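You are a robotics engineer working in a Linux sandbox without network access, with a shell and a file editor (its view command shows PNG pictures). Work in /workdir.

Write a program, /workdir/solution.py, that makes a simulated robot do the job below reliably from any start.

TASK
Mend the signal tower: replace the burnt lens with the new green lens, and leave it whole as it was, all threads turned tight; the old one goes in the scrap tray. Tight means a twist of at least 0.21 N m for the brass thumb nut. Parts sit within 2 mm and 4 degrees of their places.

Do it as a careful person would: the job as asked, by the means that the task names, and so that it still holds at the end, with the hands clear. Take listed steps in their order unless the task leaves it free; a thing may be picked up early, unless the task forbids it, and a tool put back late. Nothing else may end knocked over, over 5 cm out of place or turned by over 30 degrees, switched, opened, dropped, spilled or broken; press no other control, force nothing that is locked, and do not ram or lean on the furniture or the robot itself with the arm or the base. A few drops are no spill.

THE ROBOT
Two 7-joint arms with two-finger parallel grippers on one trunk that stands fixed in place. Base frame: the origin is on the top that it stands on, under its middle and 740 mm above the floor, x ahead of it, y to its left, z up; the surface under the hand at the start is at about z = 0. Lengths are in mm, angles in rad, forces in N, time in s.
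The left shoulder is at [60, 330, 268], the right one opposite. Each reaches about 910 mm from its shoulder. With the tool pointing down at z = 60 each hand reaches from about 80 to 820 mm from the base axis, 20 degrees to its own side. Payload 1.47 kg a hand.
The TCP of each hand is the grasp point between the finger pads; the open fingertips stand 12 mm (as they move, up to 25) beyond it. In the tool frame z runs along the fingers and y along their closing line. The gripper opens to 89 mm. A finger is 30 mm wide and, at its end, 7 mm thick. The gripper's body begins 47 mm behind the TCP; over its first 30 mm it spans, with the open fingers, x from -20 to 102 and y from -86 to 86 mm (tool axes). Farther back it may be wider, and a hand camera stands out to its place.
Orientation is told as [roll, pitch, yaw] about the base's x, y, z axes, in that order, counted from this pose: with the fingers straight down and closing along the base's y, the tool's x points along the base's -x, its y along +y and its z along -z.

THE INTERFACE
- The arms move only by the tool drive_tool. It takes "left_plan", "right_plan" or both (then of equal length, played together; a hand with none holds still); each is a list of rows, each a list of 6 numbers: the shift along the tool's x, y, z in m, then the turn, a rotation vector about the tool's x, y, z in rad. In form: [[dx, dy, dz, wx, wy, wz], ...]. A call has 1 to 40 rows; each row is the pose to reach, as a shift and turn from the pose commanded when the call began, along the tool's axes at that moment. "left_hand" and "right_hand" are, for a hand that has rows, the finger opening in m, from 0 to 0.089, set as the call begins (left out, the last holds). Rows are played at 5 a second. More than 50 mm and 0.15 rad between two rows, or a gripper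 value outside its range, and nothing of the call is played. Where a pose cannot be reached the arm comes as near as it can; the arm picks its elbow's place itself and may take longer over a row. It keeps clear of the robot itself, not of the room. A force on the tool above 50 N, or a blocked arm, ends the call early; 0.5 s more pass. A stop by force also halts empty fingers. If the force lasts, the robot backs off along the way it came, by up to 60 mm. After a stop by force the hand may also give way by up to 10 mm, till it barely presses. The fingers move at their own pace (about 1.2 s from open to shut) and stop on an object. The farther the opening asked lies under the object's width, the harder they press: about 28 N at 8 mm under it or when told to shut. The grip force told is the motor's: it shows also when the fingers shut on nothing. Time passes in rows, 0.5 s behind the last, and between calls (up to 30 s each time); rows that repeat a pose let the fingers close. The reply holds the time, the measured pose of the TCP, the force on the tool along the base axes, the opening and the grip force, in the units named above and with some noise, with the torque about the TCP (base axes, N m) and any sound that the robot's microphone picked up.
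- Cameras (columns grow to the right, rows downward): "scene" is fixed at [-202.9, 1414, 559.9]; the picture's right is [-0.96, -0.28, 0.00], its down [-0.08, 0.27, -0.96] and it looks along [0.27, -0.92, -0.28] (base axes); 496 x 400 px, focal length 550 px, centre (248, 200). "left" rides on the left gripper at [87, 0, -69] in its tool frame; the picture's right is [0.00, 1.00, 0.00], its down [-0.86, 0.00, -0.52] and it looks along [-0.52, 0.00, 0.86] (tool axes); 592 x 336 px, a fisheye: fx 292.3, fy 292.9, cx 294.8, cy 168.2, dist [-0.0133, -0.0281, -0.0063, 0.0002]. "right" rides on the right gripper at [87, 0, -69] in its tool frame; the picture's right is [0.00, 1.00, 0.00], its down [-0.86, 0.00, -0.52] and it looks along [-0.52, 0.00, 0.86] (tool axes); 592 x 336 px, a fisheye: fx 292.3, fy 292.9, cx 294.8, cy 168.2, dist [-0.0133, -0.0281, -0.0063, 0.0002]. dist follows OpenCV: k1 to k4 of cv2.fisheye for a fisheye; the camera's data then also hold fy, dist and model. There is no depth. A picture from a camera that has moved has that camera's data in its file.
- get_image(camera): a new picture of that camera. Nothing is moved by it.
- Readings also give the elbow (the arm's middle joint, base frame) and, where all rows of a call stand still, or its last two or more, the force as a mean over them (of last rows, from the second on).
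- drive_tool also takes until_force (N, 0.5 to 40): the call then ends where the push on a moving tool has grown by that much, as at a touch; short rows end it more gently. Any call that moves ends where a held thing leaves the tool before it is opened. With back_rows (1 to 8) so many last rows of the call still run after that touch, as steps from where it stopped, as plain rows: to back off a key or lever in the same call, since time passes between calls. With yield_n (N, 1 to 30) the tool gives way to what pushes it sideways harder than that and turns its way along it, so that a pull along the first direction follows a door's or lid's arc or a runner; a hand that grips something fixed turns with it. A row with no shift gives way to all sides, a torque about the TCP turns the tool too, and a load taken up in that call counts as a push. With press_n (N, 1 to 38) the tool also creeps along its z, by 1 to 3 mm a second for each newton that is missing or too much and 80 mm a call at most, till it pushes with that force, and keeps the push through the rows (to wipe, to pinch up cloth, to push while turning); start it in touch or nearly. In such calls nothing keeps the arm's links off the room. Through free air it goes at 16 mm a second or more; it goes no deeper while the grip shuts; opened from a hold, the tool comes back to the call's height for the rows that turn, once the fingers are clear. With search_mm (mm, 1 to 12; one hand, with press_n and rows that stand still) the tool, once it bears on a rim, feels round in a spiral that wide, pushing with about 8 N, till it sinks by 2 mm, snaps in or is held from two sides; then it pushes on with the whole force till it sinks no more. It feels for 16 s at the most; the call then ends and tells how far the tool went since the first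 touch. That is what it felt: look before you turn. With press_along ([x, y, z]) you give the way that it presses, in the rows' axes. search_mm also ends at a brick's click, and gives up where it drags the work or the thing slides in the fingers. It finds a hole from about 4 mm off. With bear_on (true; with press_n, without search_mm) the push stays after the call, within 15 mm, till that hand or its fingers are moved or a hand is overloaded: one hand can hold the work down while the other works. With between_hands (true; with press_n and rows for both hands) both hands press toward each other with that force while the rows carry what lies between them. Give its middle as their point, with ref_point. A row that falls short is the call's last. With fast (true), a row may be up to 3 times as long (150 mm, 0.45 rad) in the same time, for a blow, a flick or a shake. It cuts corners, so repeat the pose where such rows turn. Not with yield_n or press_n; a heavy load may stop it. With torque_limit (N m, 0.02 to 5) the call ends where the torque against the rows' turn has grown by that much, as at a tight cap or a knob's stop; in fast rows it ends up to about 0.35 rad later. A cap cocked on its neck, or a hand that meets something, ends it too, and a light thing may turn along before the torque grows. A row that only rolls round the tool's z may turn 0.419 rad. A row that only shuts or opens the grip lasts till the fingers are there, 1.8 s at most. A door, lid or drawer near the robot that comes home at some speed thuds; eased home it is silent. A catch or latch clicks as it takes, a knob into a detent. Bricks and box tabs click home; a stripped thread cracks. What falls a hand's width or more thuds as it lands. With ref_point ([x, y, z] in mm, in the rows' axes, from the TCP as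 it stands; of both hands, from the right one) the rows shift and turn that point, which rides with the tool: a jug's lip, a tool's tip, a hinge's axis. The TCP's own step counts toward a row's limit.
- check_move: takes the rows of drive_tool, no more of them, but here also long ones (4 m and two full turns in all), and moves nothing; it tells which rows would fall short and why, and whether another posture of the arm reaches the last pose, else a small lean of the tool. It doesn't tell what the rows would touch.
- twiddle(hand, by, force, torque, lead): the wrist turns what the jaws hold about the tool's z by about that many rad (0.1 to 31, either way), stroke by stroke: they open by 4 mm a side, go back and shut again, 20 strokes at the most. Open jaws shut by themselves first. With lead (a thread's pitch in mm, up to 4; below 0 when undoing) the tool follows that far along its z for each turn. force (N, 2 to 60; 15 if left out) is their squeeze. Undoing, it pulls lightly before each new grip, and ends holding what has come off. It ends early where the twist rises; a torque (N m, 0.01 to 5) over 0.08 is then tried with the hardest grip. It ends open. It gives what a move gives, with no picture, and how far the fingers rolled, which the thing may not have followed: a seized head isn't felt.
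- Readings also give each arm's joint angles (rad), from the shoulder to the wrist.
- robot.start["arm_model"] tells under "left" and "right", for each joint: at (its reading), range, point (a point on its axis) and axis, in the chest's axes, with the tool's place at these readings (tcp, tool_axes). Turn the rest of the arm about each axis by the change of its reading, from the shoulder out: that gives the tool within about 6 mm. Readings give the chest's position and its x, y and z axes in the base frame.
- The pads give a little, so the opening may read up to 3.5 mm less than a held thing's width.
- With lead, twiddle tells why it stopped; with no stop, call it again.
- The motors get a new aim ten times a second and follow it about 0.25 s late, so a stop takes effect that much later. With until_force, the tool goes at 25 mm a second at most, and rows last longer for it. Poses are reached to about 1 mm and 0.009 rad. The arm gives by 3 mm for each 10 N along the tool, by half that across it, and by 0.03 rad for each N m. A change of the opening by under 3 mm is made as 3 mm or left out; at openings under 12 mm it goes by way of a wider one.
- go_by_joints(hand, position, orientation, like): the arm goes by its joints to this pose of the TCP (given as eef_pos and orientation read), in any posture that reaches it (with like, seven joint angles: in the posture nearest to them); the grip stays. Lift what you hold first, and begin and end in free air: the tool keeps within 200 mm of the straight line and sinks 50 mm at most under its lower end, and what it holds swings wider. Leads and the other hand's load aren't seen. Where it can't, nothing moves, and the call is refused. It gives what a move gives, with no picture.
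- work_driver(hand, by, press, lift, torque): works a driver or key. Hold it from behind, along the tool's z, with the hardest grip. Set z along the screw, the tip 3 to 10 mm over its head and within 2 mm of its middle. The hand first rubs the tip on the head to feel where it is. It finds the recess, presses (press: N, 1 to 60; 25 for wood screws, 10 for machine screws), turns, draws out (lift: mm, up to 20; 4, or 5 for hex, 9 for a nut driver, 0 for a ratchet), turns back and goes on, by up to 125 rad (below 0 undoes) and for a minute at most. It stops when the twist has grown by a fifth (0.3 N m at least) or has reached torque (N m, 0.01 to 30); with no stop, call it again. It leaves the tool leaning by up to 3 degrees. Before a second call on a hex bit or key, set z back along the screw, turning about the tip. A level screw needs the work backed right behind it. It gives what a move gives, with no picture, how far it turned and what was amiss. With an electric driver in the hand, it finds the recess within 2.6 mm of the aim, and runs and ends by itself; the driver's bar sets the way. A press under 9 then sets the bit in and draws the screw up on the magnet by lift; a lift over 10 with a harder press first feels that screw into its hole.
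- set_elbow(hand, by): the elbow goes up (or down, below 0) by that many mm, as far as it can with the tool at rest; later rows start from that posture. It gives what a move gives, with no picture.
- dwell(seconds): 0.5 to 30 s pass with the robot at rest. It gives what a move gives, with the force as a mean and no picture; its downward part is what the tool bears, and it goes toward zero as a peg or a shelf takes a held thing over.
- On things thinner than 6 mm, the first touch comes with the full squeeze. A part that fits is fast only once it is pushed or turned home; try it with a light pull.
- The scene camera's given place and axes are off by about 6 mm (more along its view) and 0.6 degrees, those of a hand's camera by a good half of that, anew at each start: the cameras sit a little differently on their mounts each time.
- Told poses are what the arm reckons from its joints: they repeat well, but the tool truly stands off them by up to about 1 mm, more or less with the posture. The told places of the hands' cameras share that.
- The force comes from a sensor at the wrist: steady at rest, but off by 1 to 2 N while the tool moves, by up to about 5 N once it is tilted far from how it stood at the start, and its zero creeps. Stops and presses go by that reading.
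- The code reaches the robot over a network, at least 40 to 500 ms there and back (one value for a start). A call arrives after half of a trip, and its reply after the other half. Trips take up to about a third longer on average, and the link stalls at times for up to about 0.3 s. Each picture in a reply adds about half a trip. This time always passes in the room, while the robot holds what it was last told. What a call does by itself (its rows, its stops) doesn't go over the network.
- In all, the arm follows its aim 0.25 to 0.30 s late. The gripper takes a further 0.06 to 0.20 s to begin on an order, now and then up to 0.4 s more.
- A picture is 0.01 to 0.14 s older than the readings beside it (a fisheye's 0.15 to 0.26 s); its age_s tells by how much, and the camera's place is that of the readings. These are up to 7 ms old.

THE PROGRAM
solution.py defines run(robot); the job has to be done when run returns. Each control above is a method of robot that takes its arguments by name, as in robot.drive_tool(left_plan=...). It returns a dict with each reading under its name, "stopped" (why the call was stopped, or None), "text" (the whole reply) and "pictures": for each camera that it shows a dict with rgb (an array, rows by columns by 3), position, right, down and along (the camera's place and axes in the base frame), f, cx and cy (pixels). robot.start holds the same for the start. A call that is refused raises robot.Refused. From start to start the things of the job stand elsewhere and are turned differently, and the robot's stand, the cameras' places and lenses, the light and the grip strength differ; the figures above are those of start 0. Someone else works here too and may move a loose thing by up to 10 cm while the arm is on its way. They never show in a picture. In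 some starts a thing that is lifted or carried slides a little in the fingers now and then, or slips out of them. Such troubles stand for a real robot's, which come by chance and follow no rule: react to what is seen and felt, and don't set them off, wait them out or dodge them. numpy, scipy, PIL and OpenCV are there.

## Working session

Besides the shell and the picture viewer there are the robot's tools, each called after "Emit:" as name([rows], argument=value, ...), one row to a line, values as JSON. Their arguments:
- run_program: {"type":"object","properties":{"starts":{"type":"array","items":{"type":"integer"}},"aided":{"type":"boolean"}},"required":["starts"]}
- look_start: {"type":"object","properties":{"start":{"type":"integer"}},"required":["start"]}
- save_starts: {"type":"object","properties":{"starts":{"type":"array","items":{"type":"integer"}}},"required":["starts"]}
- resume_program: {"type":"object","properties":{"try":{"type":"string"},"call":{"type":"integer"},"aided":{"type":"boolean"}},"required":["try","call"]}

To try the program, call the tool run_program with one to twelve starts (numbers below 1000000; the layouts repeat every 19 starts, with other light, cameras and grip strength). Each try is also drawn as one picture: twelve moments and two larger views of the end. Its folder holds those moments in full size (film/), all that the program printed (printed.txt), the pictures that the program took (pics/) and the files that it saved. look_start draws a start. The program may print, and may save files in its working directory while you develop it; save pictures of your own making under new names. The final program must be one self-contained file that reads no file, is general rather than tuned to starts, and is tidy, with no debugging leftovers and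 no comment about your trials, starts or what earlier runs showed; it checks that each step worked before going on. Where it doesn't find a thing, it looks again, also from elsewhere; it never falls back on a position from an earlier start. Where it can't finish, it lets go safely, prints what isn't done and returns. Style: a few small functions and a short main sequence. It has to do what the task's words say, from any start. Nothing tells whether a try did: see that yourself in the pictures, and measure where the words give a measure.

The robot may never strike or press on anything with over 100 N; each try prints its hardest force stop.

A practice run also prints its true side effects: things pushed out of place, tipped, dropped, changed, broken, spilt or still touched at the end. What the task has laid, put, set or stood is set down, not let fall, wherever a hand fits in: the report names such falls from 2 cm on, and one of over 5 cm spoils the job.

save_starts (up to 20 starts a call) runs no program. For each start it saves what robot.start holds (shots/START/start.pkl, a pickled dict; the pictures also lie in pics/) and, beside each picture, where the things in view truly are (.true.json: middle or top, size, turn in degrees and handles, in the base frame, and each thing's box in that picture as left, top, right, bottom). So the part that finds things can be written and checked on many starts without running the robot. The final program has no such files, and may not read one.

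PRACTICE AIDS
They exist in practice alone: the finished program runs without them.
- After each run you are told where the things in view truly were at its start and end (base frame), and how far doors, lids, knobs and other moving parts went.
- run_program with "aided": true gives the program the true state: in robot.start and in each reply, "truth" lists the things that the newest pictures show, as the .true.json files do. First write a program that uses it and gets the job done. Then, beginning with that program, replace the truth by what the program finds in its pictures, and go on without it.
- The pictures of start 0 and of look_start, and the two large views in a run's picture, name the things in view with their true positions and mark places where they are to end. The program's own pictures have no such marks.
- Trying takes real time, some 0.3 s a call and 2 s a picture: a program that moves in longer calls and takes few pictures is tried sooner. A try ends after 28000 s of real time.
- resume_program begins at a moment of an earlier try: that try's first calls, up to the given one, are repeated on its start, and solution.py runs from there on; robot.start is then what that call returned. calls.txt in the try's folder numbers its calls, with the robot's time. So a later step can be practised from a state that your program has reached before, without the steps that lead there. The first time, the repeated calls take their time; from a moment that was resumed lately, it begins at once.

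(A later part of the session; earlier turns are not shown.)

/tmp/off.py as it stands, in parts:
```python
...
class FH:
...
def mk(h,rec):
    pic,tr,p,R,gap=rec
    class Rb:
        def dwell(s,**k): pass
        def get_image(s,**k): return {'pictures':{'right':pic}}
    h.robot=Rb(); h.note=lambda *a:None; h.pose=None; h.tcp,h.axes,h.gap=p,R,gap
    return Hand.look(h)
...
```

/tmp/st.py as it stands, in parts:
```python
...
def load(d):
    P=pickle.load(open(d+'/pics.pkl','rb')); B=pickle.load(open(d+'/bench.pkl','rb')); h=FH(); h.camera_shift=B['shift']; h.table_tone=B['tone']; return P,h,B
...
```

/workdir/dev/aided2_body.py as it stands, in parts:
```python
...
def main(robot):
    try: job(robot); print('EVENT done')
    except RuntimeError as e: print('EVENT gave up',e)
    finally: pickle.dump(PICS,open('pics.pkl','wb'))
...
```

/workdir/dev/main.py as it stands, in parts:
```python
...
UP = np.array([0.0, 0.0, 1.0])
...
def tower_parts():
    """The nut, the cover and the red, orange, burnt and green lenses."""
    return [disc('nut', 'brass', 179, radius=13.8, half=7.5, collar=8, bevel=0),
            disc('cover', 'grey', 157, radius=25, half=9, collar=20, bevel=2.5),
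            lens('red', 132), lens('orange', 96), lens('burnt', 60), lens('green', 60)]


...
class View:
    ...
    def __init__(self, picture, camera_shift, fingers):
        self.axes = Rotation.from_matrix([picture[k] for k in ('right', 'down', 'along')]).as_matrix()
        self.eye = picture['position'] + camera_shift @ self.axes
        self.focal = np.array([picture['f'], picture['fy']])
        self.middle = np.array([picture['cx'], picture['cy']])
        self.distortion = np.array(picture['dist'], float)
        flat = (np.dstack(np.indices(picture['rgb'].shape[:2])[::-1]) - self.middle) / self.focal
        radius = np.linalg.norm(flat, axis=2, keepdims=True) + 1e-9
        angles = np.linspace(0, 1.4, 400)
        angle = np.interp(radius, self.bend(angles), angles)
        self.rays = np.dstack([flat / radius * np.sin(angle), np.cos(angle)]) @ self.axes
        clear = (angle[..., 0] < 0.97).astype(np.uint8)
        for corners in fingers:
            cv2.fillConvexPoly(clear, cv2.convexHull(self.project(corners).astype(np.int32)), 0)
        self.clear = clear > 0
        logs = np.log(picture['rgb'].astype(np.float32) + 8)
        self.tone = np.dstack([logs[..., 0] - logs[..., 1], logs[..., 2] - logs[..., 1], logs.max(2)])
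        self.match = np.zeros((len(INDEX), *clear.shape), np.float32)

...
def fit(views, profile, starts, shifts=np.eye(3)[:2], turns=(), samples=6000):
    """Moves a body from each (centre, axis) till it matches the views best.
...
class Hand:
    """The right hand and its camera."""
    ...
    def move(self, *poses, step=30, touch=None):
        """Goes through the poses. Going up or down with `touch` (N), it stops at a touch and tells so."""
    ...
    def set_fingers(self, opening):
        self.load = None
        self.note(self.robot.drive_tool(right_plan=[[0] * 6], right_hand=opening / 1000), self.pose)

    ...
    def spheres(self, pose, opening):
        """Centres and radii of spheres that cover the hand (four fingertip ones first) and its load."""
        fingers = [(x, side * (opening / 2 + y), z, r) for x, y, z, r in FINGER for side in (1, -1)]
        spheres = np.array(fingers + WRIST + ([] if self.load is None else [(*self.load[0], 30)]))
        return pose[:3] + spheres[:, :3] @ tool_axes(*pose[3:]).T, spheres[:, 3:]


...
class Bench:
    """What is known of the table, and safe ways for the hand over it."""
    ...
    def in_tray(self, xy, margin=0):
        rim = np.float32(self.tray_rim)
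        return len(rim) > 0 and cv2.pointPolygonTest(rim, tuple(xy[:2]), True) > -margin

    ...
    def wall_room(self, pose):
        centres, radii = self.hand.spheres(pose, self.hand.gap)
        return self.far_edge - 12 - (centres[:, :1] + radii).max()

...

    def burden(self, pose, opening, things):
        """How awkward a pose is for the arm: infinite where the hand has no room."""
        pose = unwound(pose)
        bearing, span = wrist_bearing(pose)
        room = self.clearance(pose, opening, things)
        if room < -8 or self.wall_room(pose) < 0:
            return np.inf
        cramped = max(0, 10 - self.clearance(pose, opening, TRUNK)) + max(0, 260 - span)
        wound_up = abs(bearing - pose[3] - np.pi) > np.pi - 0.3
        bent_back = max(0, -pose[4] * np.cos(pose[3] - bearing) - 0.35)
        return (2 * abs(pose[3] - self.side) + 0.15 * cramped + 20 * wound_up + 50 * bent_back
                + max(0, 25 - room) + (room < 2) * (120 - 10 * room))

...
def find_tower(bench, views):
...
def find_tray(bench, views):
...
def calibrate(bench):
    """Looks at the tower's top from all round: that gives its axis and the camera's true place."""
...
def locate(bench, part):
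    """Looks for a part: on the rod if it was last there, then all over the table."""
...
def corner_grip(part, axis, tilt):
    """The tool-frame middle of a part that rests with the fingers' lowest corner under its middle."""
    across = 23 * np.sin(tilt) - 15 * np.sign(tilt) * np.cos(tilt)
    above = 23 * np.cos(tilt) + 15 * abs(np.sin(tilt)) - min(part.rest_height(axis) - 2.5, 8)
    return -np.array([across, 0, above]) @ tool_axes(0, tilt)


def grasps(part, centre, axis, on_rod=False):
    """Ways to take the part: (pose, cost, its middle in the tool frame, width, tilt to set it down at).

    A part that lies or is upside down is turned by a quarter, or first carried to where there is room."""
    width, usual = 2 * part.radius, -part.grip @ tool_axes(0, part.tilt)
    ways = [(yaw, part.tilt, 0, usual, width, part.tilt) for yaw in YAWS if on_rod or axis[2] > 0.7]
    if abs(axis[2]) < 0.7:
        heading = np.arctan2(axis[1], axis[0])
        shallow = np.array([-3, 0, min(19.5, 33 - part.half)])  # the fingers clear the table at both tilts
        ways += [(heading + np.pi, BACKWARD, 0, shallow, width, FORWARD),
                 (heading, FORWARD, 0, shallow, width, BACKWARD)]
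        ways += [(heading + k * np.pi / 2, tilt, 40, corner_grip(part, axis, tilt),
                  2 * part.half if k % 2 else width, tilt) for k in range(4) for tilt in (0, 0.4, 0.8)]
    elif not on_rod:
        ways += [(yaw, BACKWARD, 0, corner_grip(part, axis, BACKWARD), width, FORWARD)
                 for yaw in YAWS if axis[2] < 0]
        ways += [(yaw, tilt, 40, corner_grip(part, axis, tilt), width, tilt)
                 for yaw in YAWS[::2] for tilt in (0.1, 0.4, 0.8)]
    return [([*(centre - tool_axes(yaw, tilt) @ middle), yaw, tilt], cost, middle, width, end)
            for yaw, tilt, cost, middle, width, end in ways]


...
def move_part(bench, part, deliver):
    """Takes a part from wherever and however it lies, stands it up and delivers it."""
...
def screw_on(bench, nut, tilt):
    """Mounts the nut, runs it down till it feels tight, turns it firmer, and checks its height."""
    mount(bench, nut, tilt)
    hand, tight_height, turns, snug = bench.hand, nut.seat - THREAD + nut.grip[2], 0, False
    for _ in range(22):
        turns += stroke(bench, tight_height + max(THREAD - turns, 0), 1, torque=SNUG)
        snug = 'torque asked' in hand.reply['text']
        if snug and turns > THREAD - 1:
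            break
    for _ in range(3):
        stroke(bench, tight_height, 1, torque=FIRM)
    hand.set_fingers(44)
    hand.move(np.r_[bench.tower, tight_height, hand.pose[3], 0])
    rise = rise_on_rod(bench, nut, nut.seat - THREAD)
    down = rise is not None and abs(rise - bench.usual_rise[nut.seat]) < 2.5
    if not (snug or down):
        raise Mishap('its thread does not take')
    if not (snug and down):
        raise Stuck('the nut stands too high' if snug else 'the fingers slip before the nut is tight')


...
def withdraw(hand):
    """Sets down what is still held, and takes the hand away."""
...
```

View /workdir/view/a.png

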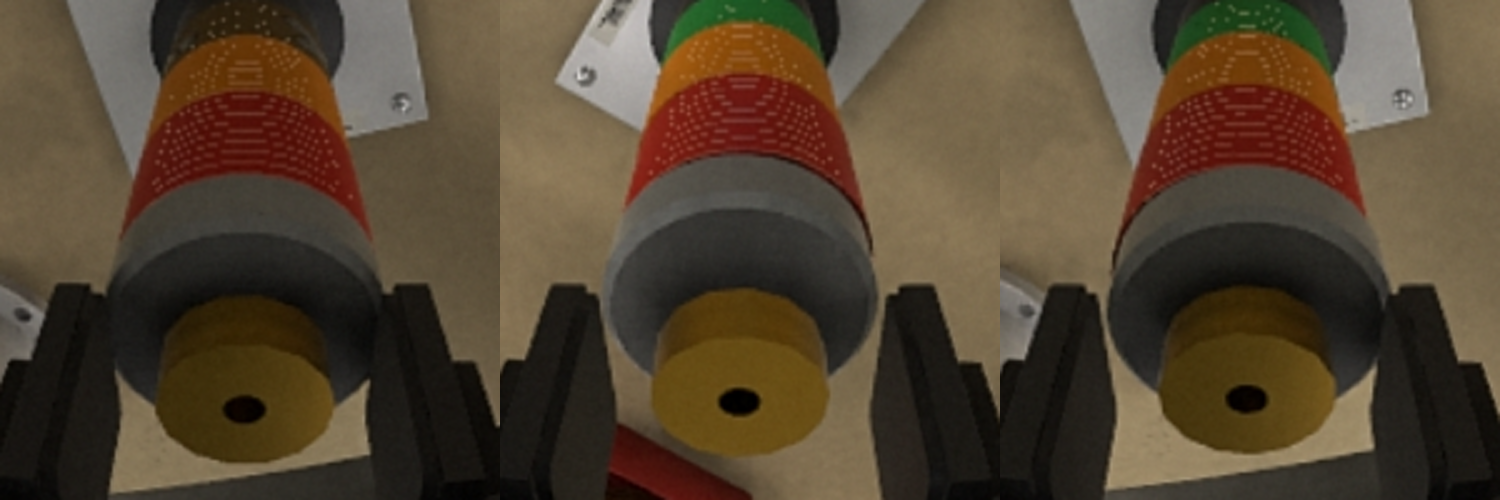

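```bash
cd /workdir && cat /tmp/off.py; python3 - <<'E'
import glob,re,numpy as np
out=[]
for f in sorted(glob.glob('runs/*/log.txt')):
    L=[l for l in open(f) if l.startswith('SEE rod nut')]
    if len(L)>=3:
        m=re.match(r'SEE rod nut (\S+) was (\S+) q (\S+) (.*)',L[-1])
        if m and m[1]!='None': out.append((f.split('/')[1],round(float(m[1])-float(m[2]),1),m[4][-8:]))
print(len(out)); print(sorted(o[1] for o in out))
E
```

```text
import sys,time,pickle,glob; sys.path.insert(0,'dev')
from main import *
np.set_printoptions(suppress=True,precision=2,linewidth=220)
class FH:
    camera_shift=np.zeros(3); table_tone=None; load=None
def mk(h,rec):
    pic,tr,p,R,gap=rec
    class Rb:
        def dwell(s,**k): pass
        def get_image(s,**k): return {'pictures':{'right':pic}}
    h.robot=Rb(); h.note=lambda *a:None; h.pose=None; h.tcp,h.axes,h.gap=p,R,gap
    return Hand.look(h)
if __name__=='__main__':
  for f in sorted(glob.glob('runs/0[12][60]_*/pics.pkl')):
    P=pickle.load(open(f,'rb')); h=FH(); b=Bench(h); t0=time.time(); V=[mk(h,P[i]) for i in range(3)]; K={}
    for i in range(3): K.update(P[i][1])
    a=find_tower(b,V); c=find_tray(b,V)
    seen = np.max([view.from_above(view.clear, 0) for view in V], axis=0) == 1
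    b.bare = colour_maps(V, 'table', 0).max(0) > 0.3
    b.tall = (bulky(seen & ~b.bare, 70) & (GRID[..., 0] > 140) & (GRID[..., 1] > -400)& (distance_to(b.tower) > 75) & (distance_to(b.tray) > 105))
    t1=time.time(); g=b.parts[5]; F=sorted([x for v in V for x in candidates(b,g,v)],key=lambda f:-f[0])
    print(f[5:16],a,c,b.tower-K['red lens']['centre'][:2],b.tray-K['scrap tray']['centre'][:2],np.linalg.norm(b.tray_rim[[0,12]]-b.tray_rim[[12,24]],axis=1),[(round(float(q),2),round(np.linalg.norm(c-K['green lens']['centre'])),round(a[2])) for q,c,a in F],round(t1-t0,1),round(time.time()-t1,1))
51
[-11.2, -7.0, -6.2, -5.1, -1.6, -0.7, -0.6, -0.6, -0.5, -0.4, -0.3, -0.3, -0.3, -0.1, -0.1, -0.1, 0.0, 0.0, 0.0, 0.0, 0.0, 0.1, 0.1, 0.1, 0.1, 0.1, 0.1, 0.1, 0.2, 0.2, 0.2, 0.2, 0.3, 0.4, 0.4, 0.4, 0.4, 0.4, 0.4, 0.5, 0.6, 0.6, 0.6, 0.7, 0.7, 0.8, 1.0, 1.0, 1.0, 1.1, 1.7]
```

```bash
cd /workdir && cat > /tmp/n3003.py <<'E'
import sys; sys.path.insert(0,'/tmp')
from off import *
import json
def rec(f):
    j=json.load(open(f.replace('.png','.json'))); j['rgb']=cv2.imread(f)[...,::-1].copy()
    for k in('position','right','down','along'): j[k]=np.array(j[k])
    r,d,a=j['right'],j['down'],j['along']
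    # tool axes from camera axes
    C=np.array([[0,1,0],[-.86,0,-.52],[-.52,0,.86]]); R=np.array([r,d,a]).T@C
    R=Rotation.from_matrix(R).as_matrix()
    return (j,None,j['position']-R@[87,0,-69],R,44)
for d in sorted(glob.glob('runs/04[358]_start*')):
    fs=sorted(glob.glob(d+'/pics/*_right.png'))
    if len(fs)<30: continue
    h=FH(); mk(h,rec(fs[1])); nut=tower_parts()[0]
    last=rec(fs[-1]); tcp=last[2]
    if abs(tcp[2]-193)>3: continue
    first=next(r for r in map(rec,fs) if np.linalg.norm(r[2]-tcp)<3)
    o=[]
    for r in(first,last):
        v=mk(h,r); q,c,_=fit([v],nut.profile,[(np.r_[tcp[:2],173.5],UP)],[UP]); o.append(c[2]-173.5)
    print(d[5:],np.round(o,1),round(o[1]-o[0],1),np.round(last[2]-first[2],1))
E
python3 /tmp/n3003.py
```

```text
043_start1001 [-3.  -1.9] 1.1 [-0.2 -0.4  0.5]
043_start1003 [2.  0.4] -1.6 [ 0.5 -0.5 -1. ]
043_start1004 [-12.  -10.9] 1.1 [-0.9  0.7  0.1]
043_start1006 [-3.5 -3.6] -0.1 [-0.3  0.2 -0.2]
043_start1007 [-2.5 -1.9] 0.6 [ 0.6 -0.7  0. ]
043_start1009 [-0.9 -1.2] -0.4 [ 0.5  0.7 -0.3]
043_start1010 [4.6 3.8] -0.9 [1.3 0.1 0.1]
043_start1011 [1.1 0.4] -0.8 [-0.4  0.4  0.8]
043_start1012 [2.  1.5] -0.5 [ 0.4  0.1 -0.1]
043_start1014 [-0.8 -0.1] 0.6 [-0.4  0.3 -0.4]
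043_start1015 [-5.2 -6. ] -0.8 [ 0.7 -0.5  0. ]
043_start1017 [1.8 1.9] 0.1 [ 0.4 -0.2 -0.1]
045_start1002 [-2.5 -2.8] -0.2 [-0.1 -0.   0.2]
045_start1005 [0.5 0.1] -0.4 [ 0.6 -0.5  0.1]
045_start1008 [5.  5.2] 0.2 [-0.6 -0.1 -0.5]
045_start1013 [-3.4 -3.5] -0.1 [-0.1  0.2 -0.4]
045_start1016 [-1.5  0.5] 2.0 [ 0.2 -0.1  0.1]
045_start1018 [-1.2 -1.2] 0.0 [-0.2 -0.5  0.1]
045_start1019 [1.8 0.6] -1.1 [ 0.5 -1.   0.7]
045_start2003 [-2.5 -2.6] -0.1 [ 0.3 -0.9 -0.2]
045_start2010 [-4.9 -6.2] -1.4 [ 0.9 -0.  -0.2]
045_start2029 [-7.8 -6.2] 1.5 [ 0.1 -0.3  0.1]
048_start3001 [-7.2 -7.1] 0.1 [ 0.5 -0.1  0.9]
048_start3003 [ 1.9 -0.5] -2.4 [0.4 0.1 0.3]
048_start3004 [-1.4 -0.1] 1.2 [ 0.1 -0.8  0.1]
048_start3005 [-0.5 -0.2] 0.2 [-0.6  0.2  0.3]
048_start3006 [ 0.2 -0.2] -0.5 [ 0.7 -0.5 -0.3]
048_start3007 [2.1 2.2] 0.1 [-0.7  0.1 -0.8]
048_start3008 [-6. -6.] 0.0 [0.2 0.4 0.1]
048_start3009 [5.6 5.6] 0.0 [0.1 0.4 0.1]
048_start3010 [-3.5 -2.4] 1.1 [ 0.4  0.4 -0.3]
048_start3012 [-2.8 -3.4] -0.6 [ 0.2 -0.3  0.2]
```

```bash
cd /workdir && cp dev/main.py dev/main_048.py && ls dev && tail -n 25 runs/047*/solution.py && cat dev/drops.py
```

```text
aided1.py
aided2_body.py
browse.py
colours.py
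drops.py
ev.sh
kin.py
lib0.py
lib1.py
main.py
main_022.py
main_027.py
main_031.py
main_033.py
main_039.py
main_043.py
main_048.py
mont.py
probe_palm.py
probe_reach.py
probe_torque.py
show.py
trace.py
vis0.py
vis1.py
_wrap('study',lambda b,p,r:_log('SEE study',p.name,round(float(r[0]),2),r[1],r[2],'true',[_TRUTH.get(_NAME.get(p.name,p.name),{}).get(k) for k in('centre','tilt')]))
_wrap('candidates',lambda b,p,r:_log('SEE cand',p.name,[c.round() for c in r]))
_wrap('rise_on_rod',lambda b,p,r:_log('SEE rod',p.name,r and round(r,1),'was',round(b.usual_rise.get(p.seat,99),1),'q',_Q[0],_TRUTH.get(_NAME.get(p.name,p.name),{}).get('centre')))
_wrap('calibrate',lambda b,p,r:_log('SEE cal',b.tower,b.hand.camera_shift))
_wrap('find_tray',lambda b,p,r:_log('SEE tray',r,b.tray,_TRUTH.get('scrap tray',{}).get('centre')))
_run=run; _Bench=Bench
class Bench(_Bench):
    def __init__(s,h): _Bench.__init__(s,h); _B.append(s)
def run(robot):
    global _LOG
    _LOG=open('log.txt','w')
    try: globals().get('probe',_run)(_Spy(robot))
    except Exception: _log('EVENT crash',_tb.format_exc()); print(_tb.format_exc()[-600:])
    finally:
        _pk.dump(_PICS,open('pics.pkl','wb'))
        b=_B[0]; _pk.dump(dict(shift=b.hand.camera_shift,tone=b.hand.table_tone,tower=b.tower,tray=b.tray,rim=b.tray_rim,bare=b.bare,tall=b.tall,rise=b.usual_rise,parts=[(p.centre,p.axis) for p in b.parts]),open('bench.pkl','wb'))


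def probe(robot):
    b=Bench(Hand(robot)); h=b.hand; nut,cover,red,orange,burnt,green=b.parts
    b.tower=np.array([135.52001624149733, 49.47683520816371]); h.camera_shift=np.array([0.869313967094556, 1.252875516361451, -5.173453065210001]); h.table_tone=np.array([0.13204942643642426, -0.32512569427490234, 5.070187568664551],np.float32); b.usual_rise={179: -0.375, 157: 0.375, 132: 1.375, 96: 0.5, 60: 2.375}
    for p,c in ((nut,(275,40,7.5)),(cover,(200,-79,9)),(red,(320,-35,20)),(orange,(276,-124,20)),(burnt,(48,-160,24)),(green,(*b.tower,60))): p.centre=np.array(c,float)
    b.unwind(); survey(b)
    for p in (orange,red,cover): move_part(b,p,mount)
    withdraw(h)


# ---- practice only: forced drops
_move=Hand.move; _RNG=[]; _LEFT=[3]
def _dropping(s,*poses,**k):
    if not _RNG: _RNG.append(np.random.default_rng(int(abs(s.robot.start['right_eef_pos'][0])*10)))
    r=_RNG[0]
    if s.load is not None and len(poses)>3 and _LEFT[0] and r.random()<0.3:
        _LEFT[0]-=1; _move(s,*poses[:r.integers(2,len(poses)+1)],**k)
        if s.pose[2]>90 and np.linalg.norm(s.pose[:2]-_B[0].tower)>60:
            p=s.pose+[0,0,0,0,r.uniform(0,0.5)]
            if s.can_follow(p): _move(s,p)
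        s.set_fingers(s.width+16); _log('EVENT forced drop at',s.pose); raise Mishap('dropped')
    return _move(s,*poses,**k)
Hand.move=_dropping
```

```bash
cd /workdir && python3 - <<'E'
s=open('dev/main.py').read()
def rep(a,b):
    global s
    assert s.count(a)==1,a
    s=s.replace(a,b)
rep('''    def burden(self, pose, opening, things):
''','''    def pinches_tray(self, pose, opening):
        """Whether the tray's wall would be between the fingers."""
        tips = self.hand.spheres(pose, opening)[0][:4]
        return tips[:, 2].min() < 45 and len({self.in_tray(tip) for tip in tips}) > 1

    def burden(self, pose, opening, things):
''')
rep('''        if room < -8 or self.wall_room(pose) < 0:
''','''        if room < -8 or self.wall_room(pose) < 0 or self.pinches_tray(pose, opening):
''')
rep('''                  2 * part.half if k % 2 else width, tilt) for k in range(4) for tilt in (0, 0.4, 0.8)]
''','''                  2 * part.half if k % 2 else width, tilt) for k in range(4) for tilt in (0, 0.4, 0.8)]
        ways += [(heading + turn, 0, 45, corner_grip(part, axis, 0) + [toward_end, 0, 0], width, 0)
                 for turn in (0, np.pi) for toward_end in (-9, 9)]
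''')
rep('''    down = rise is not None and abs(rise - bench.usual_rise[nut.seat]) < 2.5
''','''    down = rise is not None and -7 < rise - bench.usual_rise[nut.seat] < 3
''')
open('dev/main.py','w').write(s)
E
cat > /tmp/st3007.py <<'E'
import sys; sys.path.insert(0,'/tmp')
from off import *
import json
exec(open('/tmp/n3003.py').read().split('for d in')[0].split('import json')[1])
d='runs/048_start3007'
fs=sorted(glob.glob(d+'/pics/*_right.png'))
h=FH(); b=Bench(h)
R=[rec(f) for f in fs[1:11]]
R=[(*r[:4],88.7) for r in R]
V=[mk(h,r) for r in R]
find_tower(b,V[:4]); find_tray(b,V[:4]); print(b.tower,b.tray)
it=iter(V[4:]); b.views_from=lambda p:[next(it)]
calibrate(b); print(b.tower.tolist(),h.camera_shift.tolist(),h.table_tone.tolist())
E
python3 /tmp/st3007.py
```

```text
[134.75  42.75] [213.08 -96.85]
[134.92330002636666, 50.42744806499117] [4.567899991701342, -3.84386271494689, -3.4624306925571293] [0.10125844180583954, -0.24709653854370117, 5.1080145835876465]
```

```bash
cd /workdir && cat > /tmp/probe.py <<'E'


def probe(robot):
    b=Bench(Hand(robot)); h=b.hand; nut,cover,red,orange,burnt,green=b.parts
    b.tower=np.array([134.92330002636666, 50.42744806499117]); h.camera_shift=np.array([4.567899991701342, -3.84386271494689, -3.4624306925571293]); h.table_tone=np.array([0.10125844180583954, -0.24709653854370117, 5.1080145835876465],np.float32); b.usual_rise={179: 0, 157: 0, 132: 0, 96: 0, 60: 0}
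    green.centre=np.r_[b.tower,60]; burnt.centre=np.array([212,-90,24.])
    for p in (nut,cover,red): locate(b,p)
    for p in (orange,red,cover): move_part(b,p,mount)
    withdraw(h)
E
cat dev/main.py dev/trace.py /tmp/probe.py > solution.py
```

```text
(no output)
```

Emit:
resume_program(try="048_start3007", call=289, aided=true)

```text
start 3007: the program ran to its end; ended at 928 s after 229 calls; force stops 0; side effects: none; picture: runs/049_start3007/film.png
truly, at the start (base frame, mm): green lens middle [115.0, -215.0, 20.0], turned 28.0 degrees; orange lens middle [135.0, 50.0, 96.0], turned -90.0 degrees; red lens middle [135.0, 50.0, 132.0], turned -90.0 degrees; grey tower cover middle [135.0, 50.0, 157.0], turned -90.0 degrees; brass thumb nut middle [135.0, 50.0, 173.0], turned -90.0 degrees; burnt lens middle [135.0, 50.0, 60.0], turned -90.0 degrees; scrap tray top [212.0, -90.0, 4.0], turned -164.0 degrees; scrap tray middle [212.0, -90.0, 18.0], turned -164.0 degrees; leaflet middle [306.0, 368.0, 133.0], turned -83.0 degrees
truly, at the end (base frame, mm): green lens middle [134.0, 50.0, 60.0], turned -35.0 degrees; orange lens middle [135.0, 50.0, 96.0], turned 33.0 degrees; red lens middle [135.0, 50.0, 132.0], turned -92.0 degrees; grey tower cover middle [135.0, 49.0, 157.0], turned -100.0 degrees; brass thumb nut middle [290.0, 40.0, 8.0], turned -29.0 degrees; burnt lens middle [214.0, -92.0, 24.0], turned -91.0 degrees; scrap tray top [212.0, -90.0, 4.0], turned -164.0 degrees; scrap tray middle [212.0, -90.0, 18.0], turned -164.0 degrees; leaflet middle [306.0, 368.0, 133.0], turned -83.0 degrees
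The orange lens: it slipped out of the fingers; trying again.
```

```bash
cd /workdir && grep -E '^(==|EVENT|SEE (study|confirm|rod|tray))|hand=' runs/049_start3007/log.txt | sed -E 's/ +/ /g; s/array//g; s/ q \[.*//' | cut -c1-170 | sed -n 14,90p
```

```text
== locate orange lens
== survey 
SEE tray None [213.6 -91.53] [212.0, -90.0, 18.0]
SEE study orange lens 0.7 [302.12 -83.38 25. ] [0.94 0.34 0. ] true [[303.0, -83.0, 25.0], 90]
== pick orange lens
#120 drive plan=1 hand=0.066 | [306.6 -82.1 100.1] [-0. 0.4 -2.8] F [-0.4, 0.1, -0.4] gap 66.5
SEE confirm orange lens [302.12 -83. 25. ] [0.96 0.28 0. ] moved 0.4 q 0.6 err [-0.88 0. 0. ] tilt 90
#126 drive plan=1 hand=0.038 | [306.9 -81.8 43.9] [ 0.01 0.4 -2.79] F [0.0, -0.2, 0.5] gap 48.6
== set_aside orange lens
EVENT set_aside orange lens it slipped out of the fingers
#131 drive plan=1 hand=0.066 | [ 362.3 -285.1 76.2] [ 0. 0.4 -0.98] F [0.0, 0.0, -0.5] gap 66.5
== locate orange lens
== survey 
SEE tray None [212.78 -90.99] [212.0, -90.0, 18.0]
SEE study orange lens 0.69 [ 383.5 -269.75 25. ] [-0.6 0.8 0. ] true [[383.0, -270.0, 25.0], 90]
== pick orange lens
#164 drive plan=1 hand=0.066 | [ 377.8 -262.9 100.1] [ 0. -0.57 -0.92] F [-0.4, 0.0, 0.2] gap 66.5
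#168 drive plan=1 hand=0.038 | [ 377.8 -262.6 34.5] [ 0. -0.57 -0.92] F [-0.3, -0.5, 0.6] gap 48.6
== set_aside orange lens
#173 drive plan=1 hand=0.067 | [ 366.8 -299. 29.3] [-0. 1. -1.38] F [0.4, 0.0, 0.1] gap 66.1
SEE confirm orange lens [ 365.02 -289.67 20.1 ] [0. 0. 1.] moved 0.2 q 0.47 err [ 0.02 -0.67 0.1 ] tilt 0
== pick orange lens
#179 drive plan=1 hand=0.066 | [ 368.4 -299.4 99.6] [-0. 0.52 -1.18] F [-0.2, -0.2, -0.3] gap 66.1
SEE confirm orange lens [ 365.15 -289.17 20.1 ] [0. 0. 1.] moved 0.5 q 0.63 err [ 0.15 -0.17 0.1 ] tilt 0
#185 drive plan=1 hand=0.038 | [ 368.7 -297.2 34.8] [-0. 0.52 -1.18] F [-0.4, -0.3, 0.0] gap 50.0
== mount orange lens
#190 drive plan=1 hand=0.068 | [140.4 43. 111.3] [-0. 0.52 -0.98] F [0.0, -0.4, -0.2] gap 67.9
SEE rod orange lens 0.1 was 0 q 0.47 [135.0, 51.0, 96.0]
== pick red lens
#196 drive plan=1 hand=0.066 | [ 236.5 -222.8 98.4] [ 0. 0.52 -0.79] F [-0.4, 0.1, -0.3] gap 65.1
SEE confirm red lens [ 230.88 -215. 20. ] [0. 0. 1.] moved 0.2 q 0.62 err [-0.12 0. 0. ] tilt 0
#202 drive plan=1 hand=0.038 | [ 238.2 -222.3 35.1] [ 0. 0.52 -0.79] F [-0.6, -0.1, 0.6] gap 50.0
== mount red lens
#206 drive plan=1 hand=0.068 | [141.1 41.8 147.5] [ 0. 0.52 -0.98] F [-0.2, -0.3, -0.3] gap 67.9
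SEE rod red lens 1.6 was 0 q 0.51 [135.0, 51.0, 132.0]
== pick cover
#212 drive plan=1 hand=0.066 | [334.9 -35.1 99.6] [ 0. 0. -0.2] F [-0.4, -0.1, -0.2] gap 64.8
SEE confirm cover [335.38 -34.25 9. ] [0. 0. 1.] moved 0.5 q 0.92 err [0.38 0.75 0. ] tilt 0
#218 drive plan=1 hand=0.038 | [336.1 -34.5 28.3] [-0. 0. -0.2] F [-0.1, -0.2, 0.3] gap 48.6
== mount cover
#224 drive plan=1 hand=0.067 | [136.3 48.8 175.5] [ 0. 0. -0.97] F [-0.1, 0.0, -0.2] gap 66.8
SEE rod cover 0.6 was 0 q 0.91 [135.0, 49.0, 157.0]
== withdraw 
#228 drive plan=1 hand=0.067 | [135.6 48.4 176.8] [-0.01 0. -0.99] F [0.0, -0.3, -0.5] gap 66.8
```

```bash
cd /workdir && cp dev/main.py solution.py && python3 -c "import ast;ast.parse(open('solution.py').read())"
```

```text
(no output)
```

Emit:
run_program(starts=[3013,3014,3015,3016,3017,3018,3019,3026,3022,3030,3045,3027])

```text
start 3013: the program ran to its end; ended at 1046 s after 334 calls; force stops 0; side effects: none; picture: runs/050_start3013/film.png
truly, at the start (base frame, mm): green lens middle [327.0, 186.0, 20.0], turned 175.0 degrees; orange lens middle [185.0, 200.0, 96.0], turned -90.0 degrees; red lens middle [185.0, 200.0, 132.0], turned -90.0 degrees; grey tower cover middle [185.0, 200.0, 157.0], turned -90.0 degrees; brass thumb nut middle [185.0, 200.0, 173.0], turned -90.0 degrees; burnt lens middle [185.0, 200.0, 60.0], turned -90.0 degrees; scrap tray top [216.0, -72.0, 4.0], turned -52.0 degrees; leaflet middle [325.0, 582.0, 133.0], turned -106.0 degrees; scrap tray middle [216.0, -72.0, 18.0], turned -52.0 degrees
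truly, at the end (base frame, mm): green lens middle [185.0, 200.0, 60.0], turned 175.0 degrees; orange lens middle [185.0, 200.0, 96.0], turned -94.0 degrees; red lens middle [185.0, 200.0, 132.0], turned -90.0 degrees; grey tower cover middle [186.0, 200.0, 157.0], turned -84.0 degrees; brass thumb nut middle [185.0, 200.0, 173.0], turned -13.0 degrees; burnt lens middle [214.0, -72.0, 24.0], turned -24.0 degrees; scrap tray top [216.0, -72.0, 4.0], turned -52.0 degrees; leaflet middle [325.0, 582.0, 133.0], turned -106.0 degrees; scrap tray middle [216.0, -72.0, 18.0], turned -52.0 degrees
The tower is mended.

start 3014: the program ran to its end; ended at 979 s after 424 calls; force stops 0; side effects: none; picture: runs/050_start3014/film.png
truly, at the start (base frame, mm): green lens middle [118.0, 66.0, 20.0], turned -110.0 degrees; orange lens middle [185.0, 200.0, 96.0], turned -90.0 degrees; red lens middle [185.0, 200.0, 132.0], turned -90.0 degrees; grey tower cover middle [185.0, 200.0, 157.0], turned -90.0 degrees; brass thumb nut middle [185.0, 200.0, 173.0], turned -90.0 degrees; burnt lens middle [185.0, 200.0, 60.0], turned -90.0 degrees; scrap tray top [136.0, -160.0, 4.0], turned 81.0 degrees; leaflet middle [409.0, 429.0, 133.0], turned -86.0 degrees
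truly, at the end (base frame, mm): green lens middle [185.0, 200.0, 60.0], turned -143.0 degrees; orange lens middle [186.0, 200.0, 96.0], turned -96.0 degrees; red lens middle [186.0, 200.0, 132.0], turned -91.0 degrees; grey tower cover middle [186.0, 200.0, 157.0], turned -90.0 degrees; brass thumb nut middle [185.0, 200.0, 173.0], turned -84.0 degrees; burnt lens middle [136.0, -160.0, 24.0], turned -48.0 degrees; scrap tray top [136.0, -160.0, 4.0], turned 81.0 degrees; leaflet middle [409.0, 429.0, 133.0], turned -86.0 degrees
The nut: it slipped out of the fingers; trying again.
The orange lens: it slipped out of the fingers; trying again.
The tower is mended.

start 3015: the program ran to its end; ended at 959 s after 370 calls; force stops 0; side effects: none; picture: runs/050_start3015/film.png
truly, at the start (base frame, mm): green lens middle [17.0, -124.0, 20.0], turned 142.0 degrees; orange lens middle [185.0, 100.0, 96.0], turned -90.0 degrees; red lens middle [185.0, 100.0, 132.0], turned -90.0 degrees; grey tower cover middle [185.0, 100.0, 157.0], turned -90.0 degrees; brass thumb nut middle [185.0, 100.0, 173.0], turned -90.0 degrees; burnt lens middle [185.0, 100.0, 60.0], turned -90.0 degrees; scrap tray top [205.0, -82.0, 4.0], turned 145.0 degrees; leaflet middle [353.0, 469.0, 133.0], turned -95.0 degrees
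truly, at the end (base frame, mm): green lens middle [185.0, 101.0, 60.0], turned 62.0 degrees; orange lens middle [185.0, 100.0, 96.0], turned -90.0 degrees; red lens middle [185.0, 100.0, 132.0], turned -42.0 degrees; grey tower cover middle [185.0, 101.0, 157.0], turned -90.0 degrees; brass thumb nut middle [185.0, 100.0, 173.0], turned 19.0 degrees; burnt lens middle [203.0, -82.0, 24.0], turned 0.0 degrees; scrap tray top [205.0, -82.0, 4.0], turned 145.0 degrees; scrap tray middle [205.0, -82.0, 18.0], turned 145.0 degrees; leaflet middle [353.0, 469.0, 133.0], turned -95.0 degrees
The red lens: it is not where it was; trying again.
The tower is mended.

start 3016: the program ran to its end; ended at 1111 s after 322 calls; force stops 0; side effects: none; picture: runs/050_start3016/film.png
truly, at the start (base frame, mm): green lens middle [103.0, -129.0, 20.0], turned 79.0 degrees; orange lens middle [185.0, 200.0, 96.0], turned -90.0 degrees; red lens middle [185.0, 200.0, 132.0], turned -90.0 degrees; grey tower cover middle [185.0, 200.0, 157.0], turned -90.0 degrees; brass thumb nut middle [185.0, 200.0, 173.0], turned -90.0 degrees; burnt lens middle [185.0, 200.0, 60.0], turned -90.0 degrees; scrap tray top [171.0, 16.0, 4.0], turned 129.0 degrees; leaflet middle [407.0, 403.0, 133.0], turned -86.0 degrees; scrap tray middle [171.0, 16.0, 18.0], turned 129.0 degrees
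truly, at the end (base frame, mm): green lens middle [184.0, 200.0, 60.0], turned -2.0 degrees; orange lens middle [185.0, 200.0, 96.0], turned -90.0 degrees; red lens middle [185.0, 201.0, 132.0], turned -90.0 degrees; grey tower cover middle [184.0, 200.0, 157.0], turned -90.0 degrees; brass thumb nut middle [185.0, 200.0, 173.0], turned -13.0 degrees; burnt lens middle [171.0, 17.0, 24.0], turned -23.0 degrees; scrap tray top [171.0, 16.0, 4.0], turned 129.0 degrees; scrap tray middle [171.0, 16.0, 18.0], turned 129.0 degrees; leaflet middle [407.0, 403.0, 133.0], turned -86.0 degrees
The tower is mended.

start 3017: the program ran to its end; ended at 1031 s after 324 calls; force stops 0; side effects: none; picture: runs/050_start3017/film.png
truly, at the start (base frame, mm): green lens middle [21.0, -117.0, 20.0], turned -63.0 degrees; orange lens middle [135.0, 150.0, 96.0], turned -90.0 degrees; red lens middle [135.0, 150.0, 132.0], turned -90.0 degrees; grey tower cover middle [135.0, 150.0, 157.0], turned -90.0 degrees; brass thumb nut middle [135.0, 150.0, 173.0], turned -90.0 degrees; burnt lens middle [135.0, 150.0, 60.0], turned -90.0 degrees; scrap tray top [154.0, -5.0, 4.0], turned 160.0 degrees; leaflet middle [332.0, 444.0, 133.0], turned -89.0 degrees
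truly, at the end (base frame, mm): green lens middle [135.0, 151.0, 60.0], turned -130.0 degrees; orange lens middle [135.0, 151.0, 96.0], turned -90.0 degrees; red lens middle [135.0, 150.0, 132.0], turned -90.0 degrees; grey tower cover middle [136.0, 150.0, 157.0], turned -90.0 degrees; brass thumb nut middle [135.0, 150.0, 173.0], turned 29.0 degrees; burnt lens middle [152.0, -4.0, 24.0], turned 11.0 degrees; scrap tray top [154.0, -5.0, 4.0], turned 160.0 degrees; scrap tray middle [154.0, -5.0, 18.0], turned 160.0 degrees; leaflet middle [332.0, 444.0, 133.0], turned -89.0 degrees
The tower is mended.

start 3018: the program ran to its end; ended at 921 s after 348 calls; force stops 0; side effects: none; picture: runs/050_start3018/film.png
truly, at the start (base frame, mm): green lens middle [12.0, -203.0, 20.0], turned 42.0 degrees; orange lens middle [185.0, 100.0, 96.0], turned -90.0 degrees; red lens middle [185.0, 100.0, 132.0], turned -90.0 degrees; grey tower cover middle [185.0, 100.0, 157.0], turned -90.0 degrees; brass thumb nut middle [185.0, 100.0, 173.0], turned -90.0 degrees; burnt lens middle [185.0, 100.0, 60.0], turned -90.0 degrees; scrap tray top [211.0, -114.0, 4.0], turned -85.0 degrees; scrap tray middle [211.0, -114.0, 18.0], turned -85.0 degrees
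truly, at the end (base frame, mm): green lens middle [185.0, 101.0, 60.0], turned -82.0 degrees; orange lens middle [185.0, 100.0, 96.0], turned -79.0 degrees; red lens middle [185.0, 100.0, 132.0], turned -82.0 degrees; grey tower cover middle [185.0, 100.0, 157.0], turned -90.0 degrees; brass thumb nut middle [185.0, 100.0, 173.0], turned 22.0 degrees; burnt lens middle [211.0, -113.0, 24.0], turned -57.0 degrees; scrap tray top [211.0, -114.0, 4.0], turned -85.0 degrees; leaflet middle [301.0, 451.0, 133.0], turned -90.0 degrees; scrap tray middle [211.0, -114.0, 18.0], turned -85.0 degrees
The tower is mended.

start 3019: the program ran to its end; ended at 928 s after 342 calls; force stops 0; side effects: none; picture: runs/050_start3019/film.png
truly, at the start (base frame, mm): green lens middle [162.0, 68.0, 20.0], turned -140.0 degrees; orange lens middle [185.0, 200.0, 96.0], turned -90.0 degrees; red lens middle [185.0, 200.0, 132.0], turned -90.0 degrees; grey tower cover middle [185.0, 200.0, 157.0], turned -90.0 degrees; brass thumb nut middle [185.0, 200.0, 173.0], turned -90.0 degrees; burnt lens middle [185.0, 200.0, 60.0], turned -90.0 degrees; scrap tray top [124.0, -99.0, 4.0], turned -82.0 degrees; leaflet middle [375.0, 552.0, 133.0], turned -94.0 degrees
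truly, at the end (base frame, mm): green lens middle [185.0, 200.0, 60.0], turned -141.0 degrees; orange lens middle [186.0, 200.0, 96.0], turned -89.0 degrees; red lens middle [185.0, 200.0, 132.0], turned -93.0 degrees; grey tower cover middle [185.0, 200.0, 157.0], turned -112.0 degrees; brass thumb nut middle [185.0, 200.0, 173.0], turned -22.0 degrees; burnt lens middle [123.0, -99.0, 24.0], turned -23.0 degrees; scrap tray top [124.0, -99.0, 4.0], turned -82.0 degrees; leaflet middle [375.0, 552.0, 133.0], turned -94.0 degrees; scrap tray middle [124.0, -99.0, 18.0], turned -82.0 degrees
The tower is mended.

start 3026: the program ran to its end; ended at 1106 s after 407 calls; force stops 0; side effects: none; picture: runs/050_start3026/film.png
truly, at the start (base frame, mm): green lens middle [115.0, -215.0, 20.0], turned 28.0 degrees; orange lens middle [135.0, 50.0, 96.0], turned -90.0 degrees; red lens middle [135.0, 50.0, 132.0], turned -90.0 degrees; grey tower cover middle [135.0, 50.0, 157.0], turned -90.0 degrees; brass thumb nut middle [135.0, 50.0, 173.0], turned -90.0 degrees; burnt lens middle [135.0, 50.0, 60.0], turned -90.0 degrees; scrap tray top [212.0, -90.0, 4.0], turned -164.0 degrees; scrap tray middle [212.0, -90.0, 18.0], turned -164.0 degrees
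truly, at the end (base frame, mm): green lens middle [135.0, 50.0, 60.0], turned -39.0 degrees; orange lens middle [136.0, 50.0, 96.0], turned -91.0 degrees; red lens middle [135.0, 51.0, 132.0], turned -92.0 degrees; grey tower cover middle [135.0, 50.0, 157.0], turned -90.0 degrees; brass thumb nut middle [135.0, 50.0, 173.0], turned 112.0 degrees; burnt lens middle [210.0, -87.0, 24.0], turned -90.0 degrees; scrap tray top [212.0, -90.0, 4.0], turned -164.0 degrees; scrap tray middle [212.0, -90.0, 18.0], turned -164.0 degrees; leaflet middle [306.0, 368.0, 133.0], turned -83.0 degrees
The nut: it slipped out of the fingers; trying again.
The tower is mended.

start 3022: the program ran to its end; ended at 1048 s after 339 calls; force stops 0; side effects: none; picture: runs/050_start3022/film.png
truly, at the start (base frame, mm): green lens middle [150.0, -129.0, 20.0], turned -4.0 degrees; orange lens middle [185.0, 150.0, 96.0], turned -90.0 degrees; red lens middle [185.0, 150.0, 132.0], turned -90.0 degrees; grey tower cover middle [185.0, 150.0, 157.0], turned -90.0 degrees; brass thumb nut middle [185.0, 150.0, 173.0], turned -90.0 degrees; burnt lens middle [185.0, 150.0, 60.0], turned -90.0 degrees; scrap tray top [290.0, -143.0, 4.0], turned -99.0 degrees; leaflet middle [411.0, 466.0, 133.0], turned -88.0 degrees; scrap tray middle [290.0, -143.0, 18.0], turned -99.0 degrees
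truly, at the end (base frame, mm): green lens middle [185.0, 150.0, 60.0], turned -39.0 degrees; orange lens middle [184.0, 150.0, 96.0], turned -90.0 degrees; red lens middle [184.0, 150.0, 132.0], turned -89.0 degrees; grey tower cover middle [185.0, 151.0, 157.0], turned -89.0 degrees; brass thumb nut middle [185.0, 150.0, 173.0], turned -175.0 degrees; burnt lens middle [287.0, -143.0, 24.0], turned -45.0 degrees; scrap tray top [290.0, -143.0, 4.0], turned -99.0 degrees; leaflet middle [411.0, 466.0, 133.0], turned -88.0 degrees; scrap tray middle [290.0, -143.0, 18.0], turned -99.0 degrees
The tower is mended.

start 3030: the program ran to its end; ended at 1021 s after 340 calls; force stops 0; side effects: none; picture: runs/050_start3030/film.png
truly, at the start (base frame, mm): green lens middle [172.0, -203.0, 20.0], turned 166.0 degrees; orange lens middle [185.0, 0.0, 96.0], turned -90.0 degrees; red lens middle [185.0, 0.0, 132.0], turned -90.0 degrees; grey tower cover middle [185.0, 0.0, 157.0], turned -90.0 degrees; brass thumb nut middle [185.0, 0.0, 173.0], turned -90.0 degrees; burnt lens middle [185.0, 0.0, 60.0], turned -90.0 degrees; scrap tray top [303.0, -136.0, 4.0], turned -177.0 degrees; scrap tray middle [303.0, -136.0, 18.0], turned -177.0 degrees
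truly, at the end (base frame, mm): green lens middle [185.0, 0.0, 60.0], turned 99.0 degrees; orange lens middle [185.0, 0.0, 96.0], turned -90.0 degrees; red lens middle [185.0, 0.0, 132.0], turned -90.0 degrees; grey tower cover middle [185.0, 0.0, 157.0], turned -98.0 degrees; brass thumb nut middle [185.0, 0.0, 173.0], turned 19.0 degrees; burnt lens middle [302.0, -134.0, 24.0], turned -90.0 degrees; scrap tray top [303.0, -136.0, 4.0], turned -177.0 degrees; scrap tray middle [303.0, -136.0, 18.0], turned -177.0 degrees; leaflet middle [295.0, 295.0, 133.0], turned -95.0 degrees
The tower is mended.

start 3045: the program ran to its end; ended at 915 s after 348 calls; force stops 0; side effects: none; picture: runs/050_start3045/film.png
truly, at the start (base frame, mm): green lens middle [115.0, -215.0, 20.0], turned 28.0 degrees; orange lens middle [135.0, 50.0, 96.0], turned -90.0 degrees; red lens middle [135.0, 50.0, 132.0], turned -90.0 degrees; grey tower cover middle [135.0, 50.0, 157.0], turned -90.0 degrees; brass thumb nut middle [135.0, 50.0, 173.0], turned -90.0 degrees; burnt lens middle [135.0, 50.0, 60.0], turned -90.0 degrees; scrap tray top [212.0, -90.0, 4.0], turned -164.0 degrees; leaflet middle [306.0, 368.0, 133.0], turned -83.0 degrees; scrap tray middle [212.0, -90.0, 18.0], turned -164.0 degrees
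truly, at the end (base frame, mm): green lens middle [135.0, 50.0, 60.0], turned -39.0 degrees; orange lens middle [135.0, 50.0, 96.0], turned -79.0 degrees; red lens middle [135.0, 50.0, 132.0], turned -90.0 degrees; grey tower cover middle [135.0, 50.0, 157.0], turned -91.0 degrees; brass thumb nut middle [135.0, 50.0, 173.0], turned 11.0 degrees; burnt lens middle [209.0, -89.0, 24.0], turned -90.0 degrees; scrap tray top [212.0, -90.0, 4.0], turned -164.0 degrees; scrap tray middle [212.0, -90.0, 18.0], turned -164.0 degrees; leaflet middle [306.0, 368.0, 133.0], turned -83.0 degrees
The tower is mended.

start 3027: the program ran to its end; ended at 900 s after 343 calls; force stops 0; side effects: none; picture: runs/050_start3027/film.png
truly, at the start (base frame, mm): green lens middle [177.0, -246.0, 20.0], turned 12.0 degrees; orange lens middle [185.0, 0.0, 96.0], turned -90.0 degrees; red lens middle [185.0, 0.0, 132.0], turned -90.0 degrees; grey tower cover middle [185.0, 0.0, 157.0], turned -90.0 degrees; brass thumb nut middle [185.0, 0.0, 173.0], turned -90.0 degrees; burnt lens middle [185.0, 0.0, 60.0], turned -90.0 degrees; scrap tray top [293.0, -157.0, 4.0], turned -101.0 degrees; scrap tray middle [293.0, -157.0, 18.0], turned -101.0 degrees; leaflet middle [318.0, 322.0, 133.0], turned -107.0 degrees
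truly, at the end (base frame, mm): green lens middle [185.0, 0.0, 60.0], turned -44.0 degrees; orange lens middle [185.0, 0.0, 96.0], turned -90.0 degrees; red lens middle [184.0, 0.0, 132.0], turned -90.0 degrees; grey tower cover middle [184.0, 0.0, 157.0], turned -90.0 degrees; brass thumb nut middle [185.0, 0.0, 173.0], turned 21.0 degrees; burnt lens middle [295.0, -156.0, 24.0], turned -68.0 degrees; scrap tray top [293.0, -157.0, 4.0], turned -101.0 degrees; scrap tray middle [293.0, -157.0, 18.0], turned -101.0 degrees; leaflet middle [318.0, 322.0, 133.0], turned -107.0 degrees
The tower is mended.
```

View /workdir/runs/050_start3014/film.png

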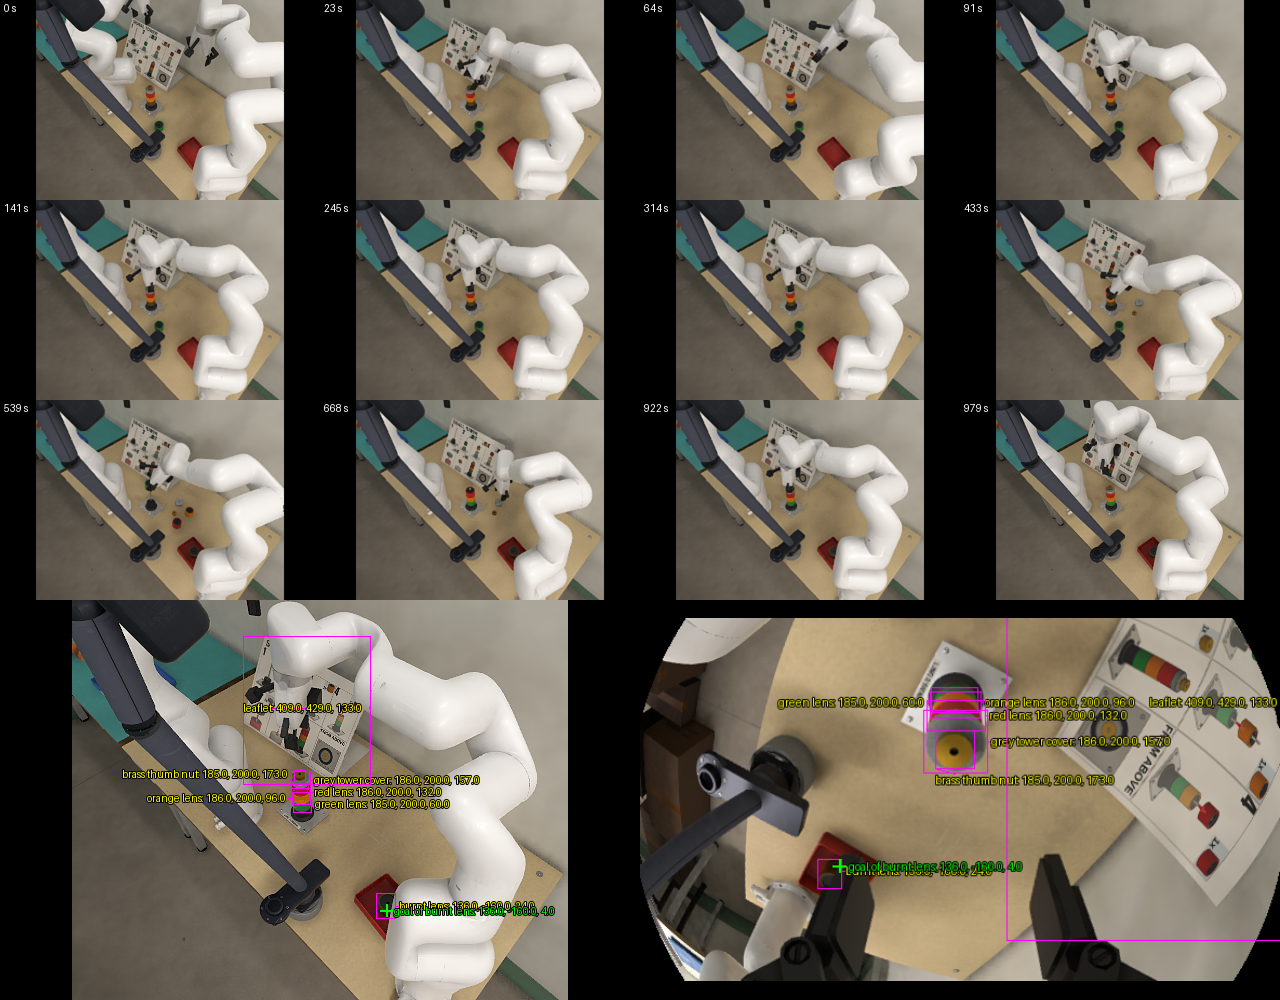

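```bash
cd /workdir && cat dev/probe_torque.py; for s in 3013 3014 3026 3027; do tail -n 1 runs/050_start$s/calls.txt; done
```

```text
def probe(robot):
    b=Bench(Hand(robot)); h=b.hand; T=h.tcp[:2].copy()
    def show(tag):
        o=robot._r.dwell(seconds=0.5); print(tag,'yaw %.3f'%o['right_orientation'][2],'Tz %.3f'%o['right_torque'][2],'grip',o['right_finger_force'],'gap',o['right_finger_gap'],end=' ')
    def nut():
        o=robot._r.get_image(camera='right'); print([ (t['centre'][2],t['yaw']) for t in o['truth'] if 'nut' in t['name']])
    h.move(np.r_[T,193,-0.5,0]); show('open'); nut()
    h.set_fingers(0); show('shut'); print()
    for k in range(12):
        h.move(np.r_[T,193,-0.5-0.06*(k+1),0]); show(str(k)); nut() if k%3==2 else print()
    h.set_fingers(44); show('open'); nut()
    for tq in (0.22,0.26,0.3):
        h.move(np.r_[T,193,-0.5,0])
        h.note(robot.twiddle(hand='right',by=1.5,force=30,lead=1,torque=tq)); print(tq,h.reply['stopped'],h.reply['text'].split('\n')[-3:]); nut()
334 1045.7 s drive_tool
424 979.1 s drive_tool
407 1105.5 s drive_tool
343 899.6 s drive_tool
```

```bash
cd /workdir && cat > /tmp/probe.py <<'E'


def probe(robot):
    b=Bench(Hand(robot)); h=b.hand; T=h.tcp[:2].copy()
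    def state():
        o=robot._r.dwell(seconds=0.5); p=robot._r.get_image(camera='right')
        return '%.3f Nm/%s deg'%(abs(o['right_torque'][2]-Z[0]),[t['yaw'] for t in p['truth'] if 'nut' in t['name']])
    h.set_fingers(44); h.move(np.r_[T,193,-0.5,0]); Z=[robot._r.dwell(seconds=0.5)['right_torque'][2]]
    out=[state()]; h.set_fingers(0)
    for k in range(8):
        h.move(np.r_[T,193,-0.5-0.03*(k+1),0]); out.append(state())
    print('; '.join(out)); h.set_fingers(44); withdraw(h)
E
cat dev/main.py dev/trace.py /tmp/probe.py > solution.py
```

```text
(no output)
```

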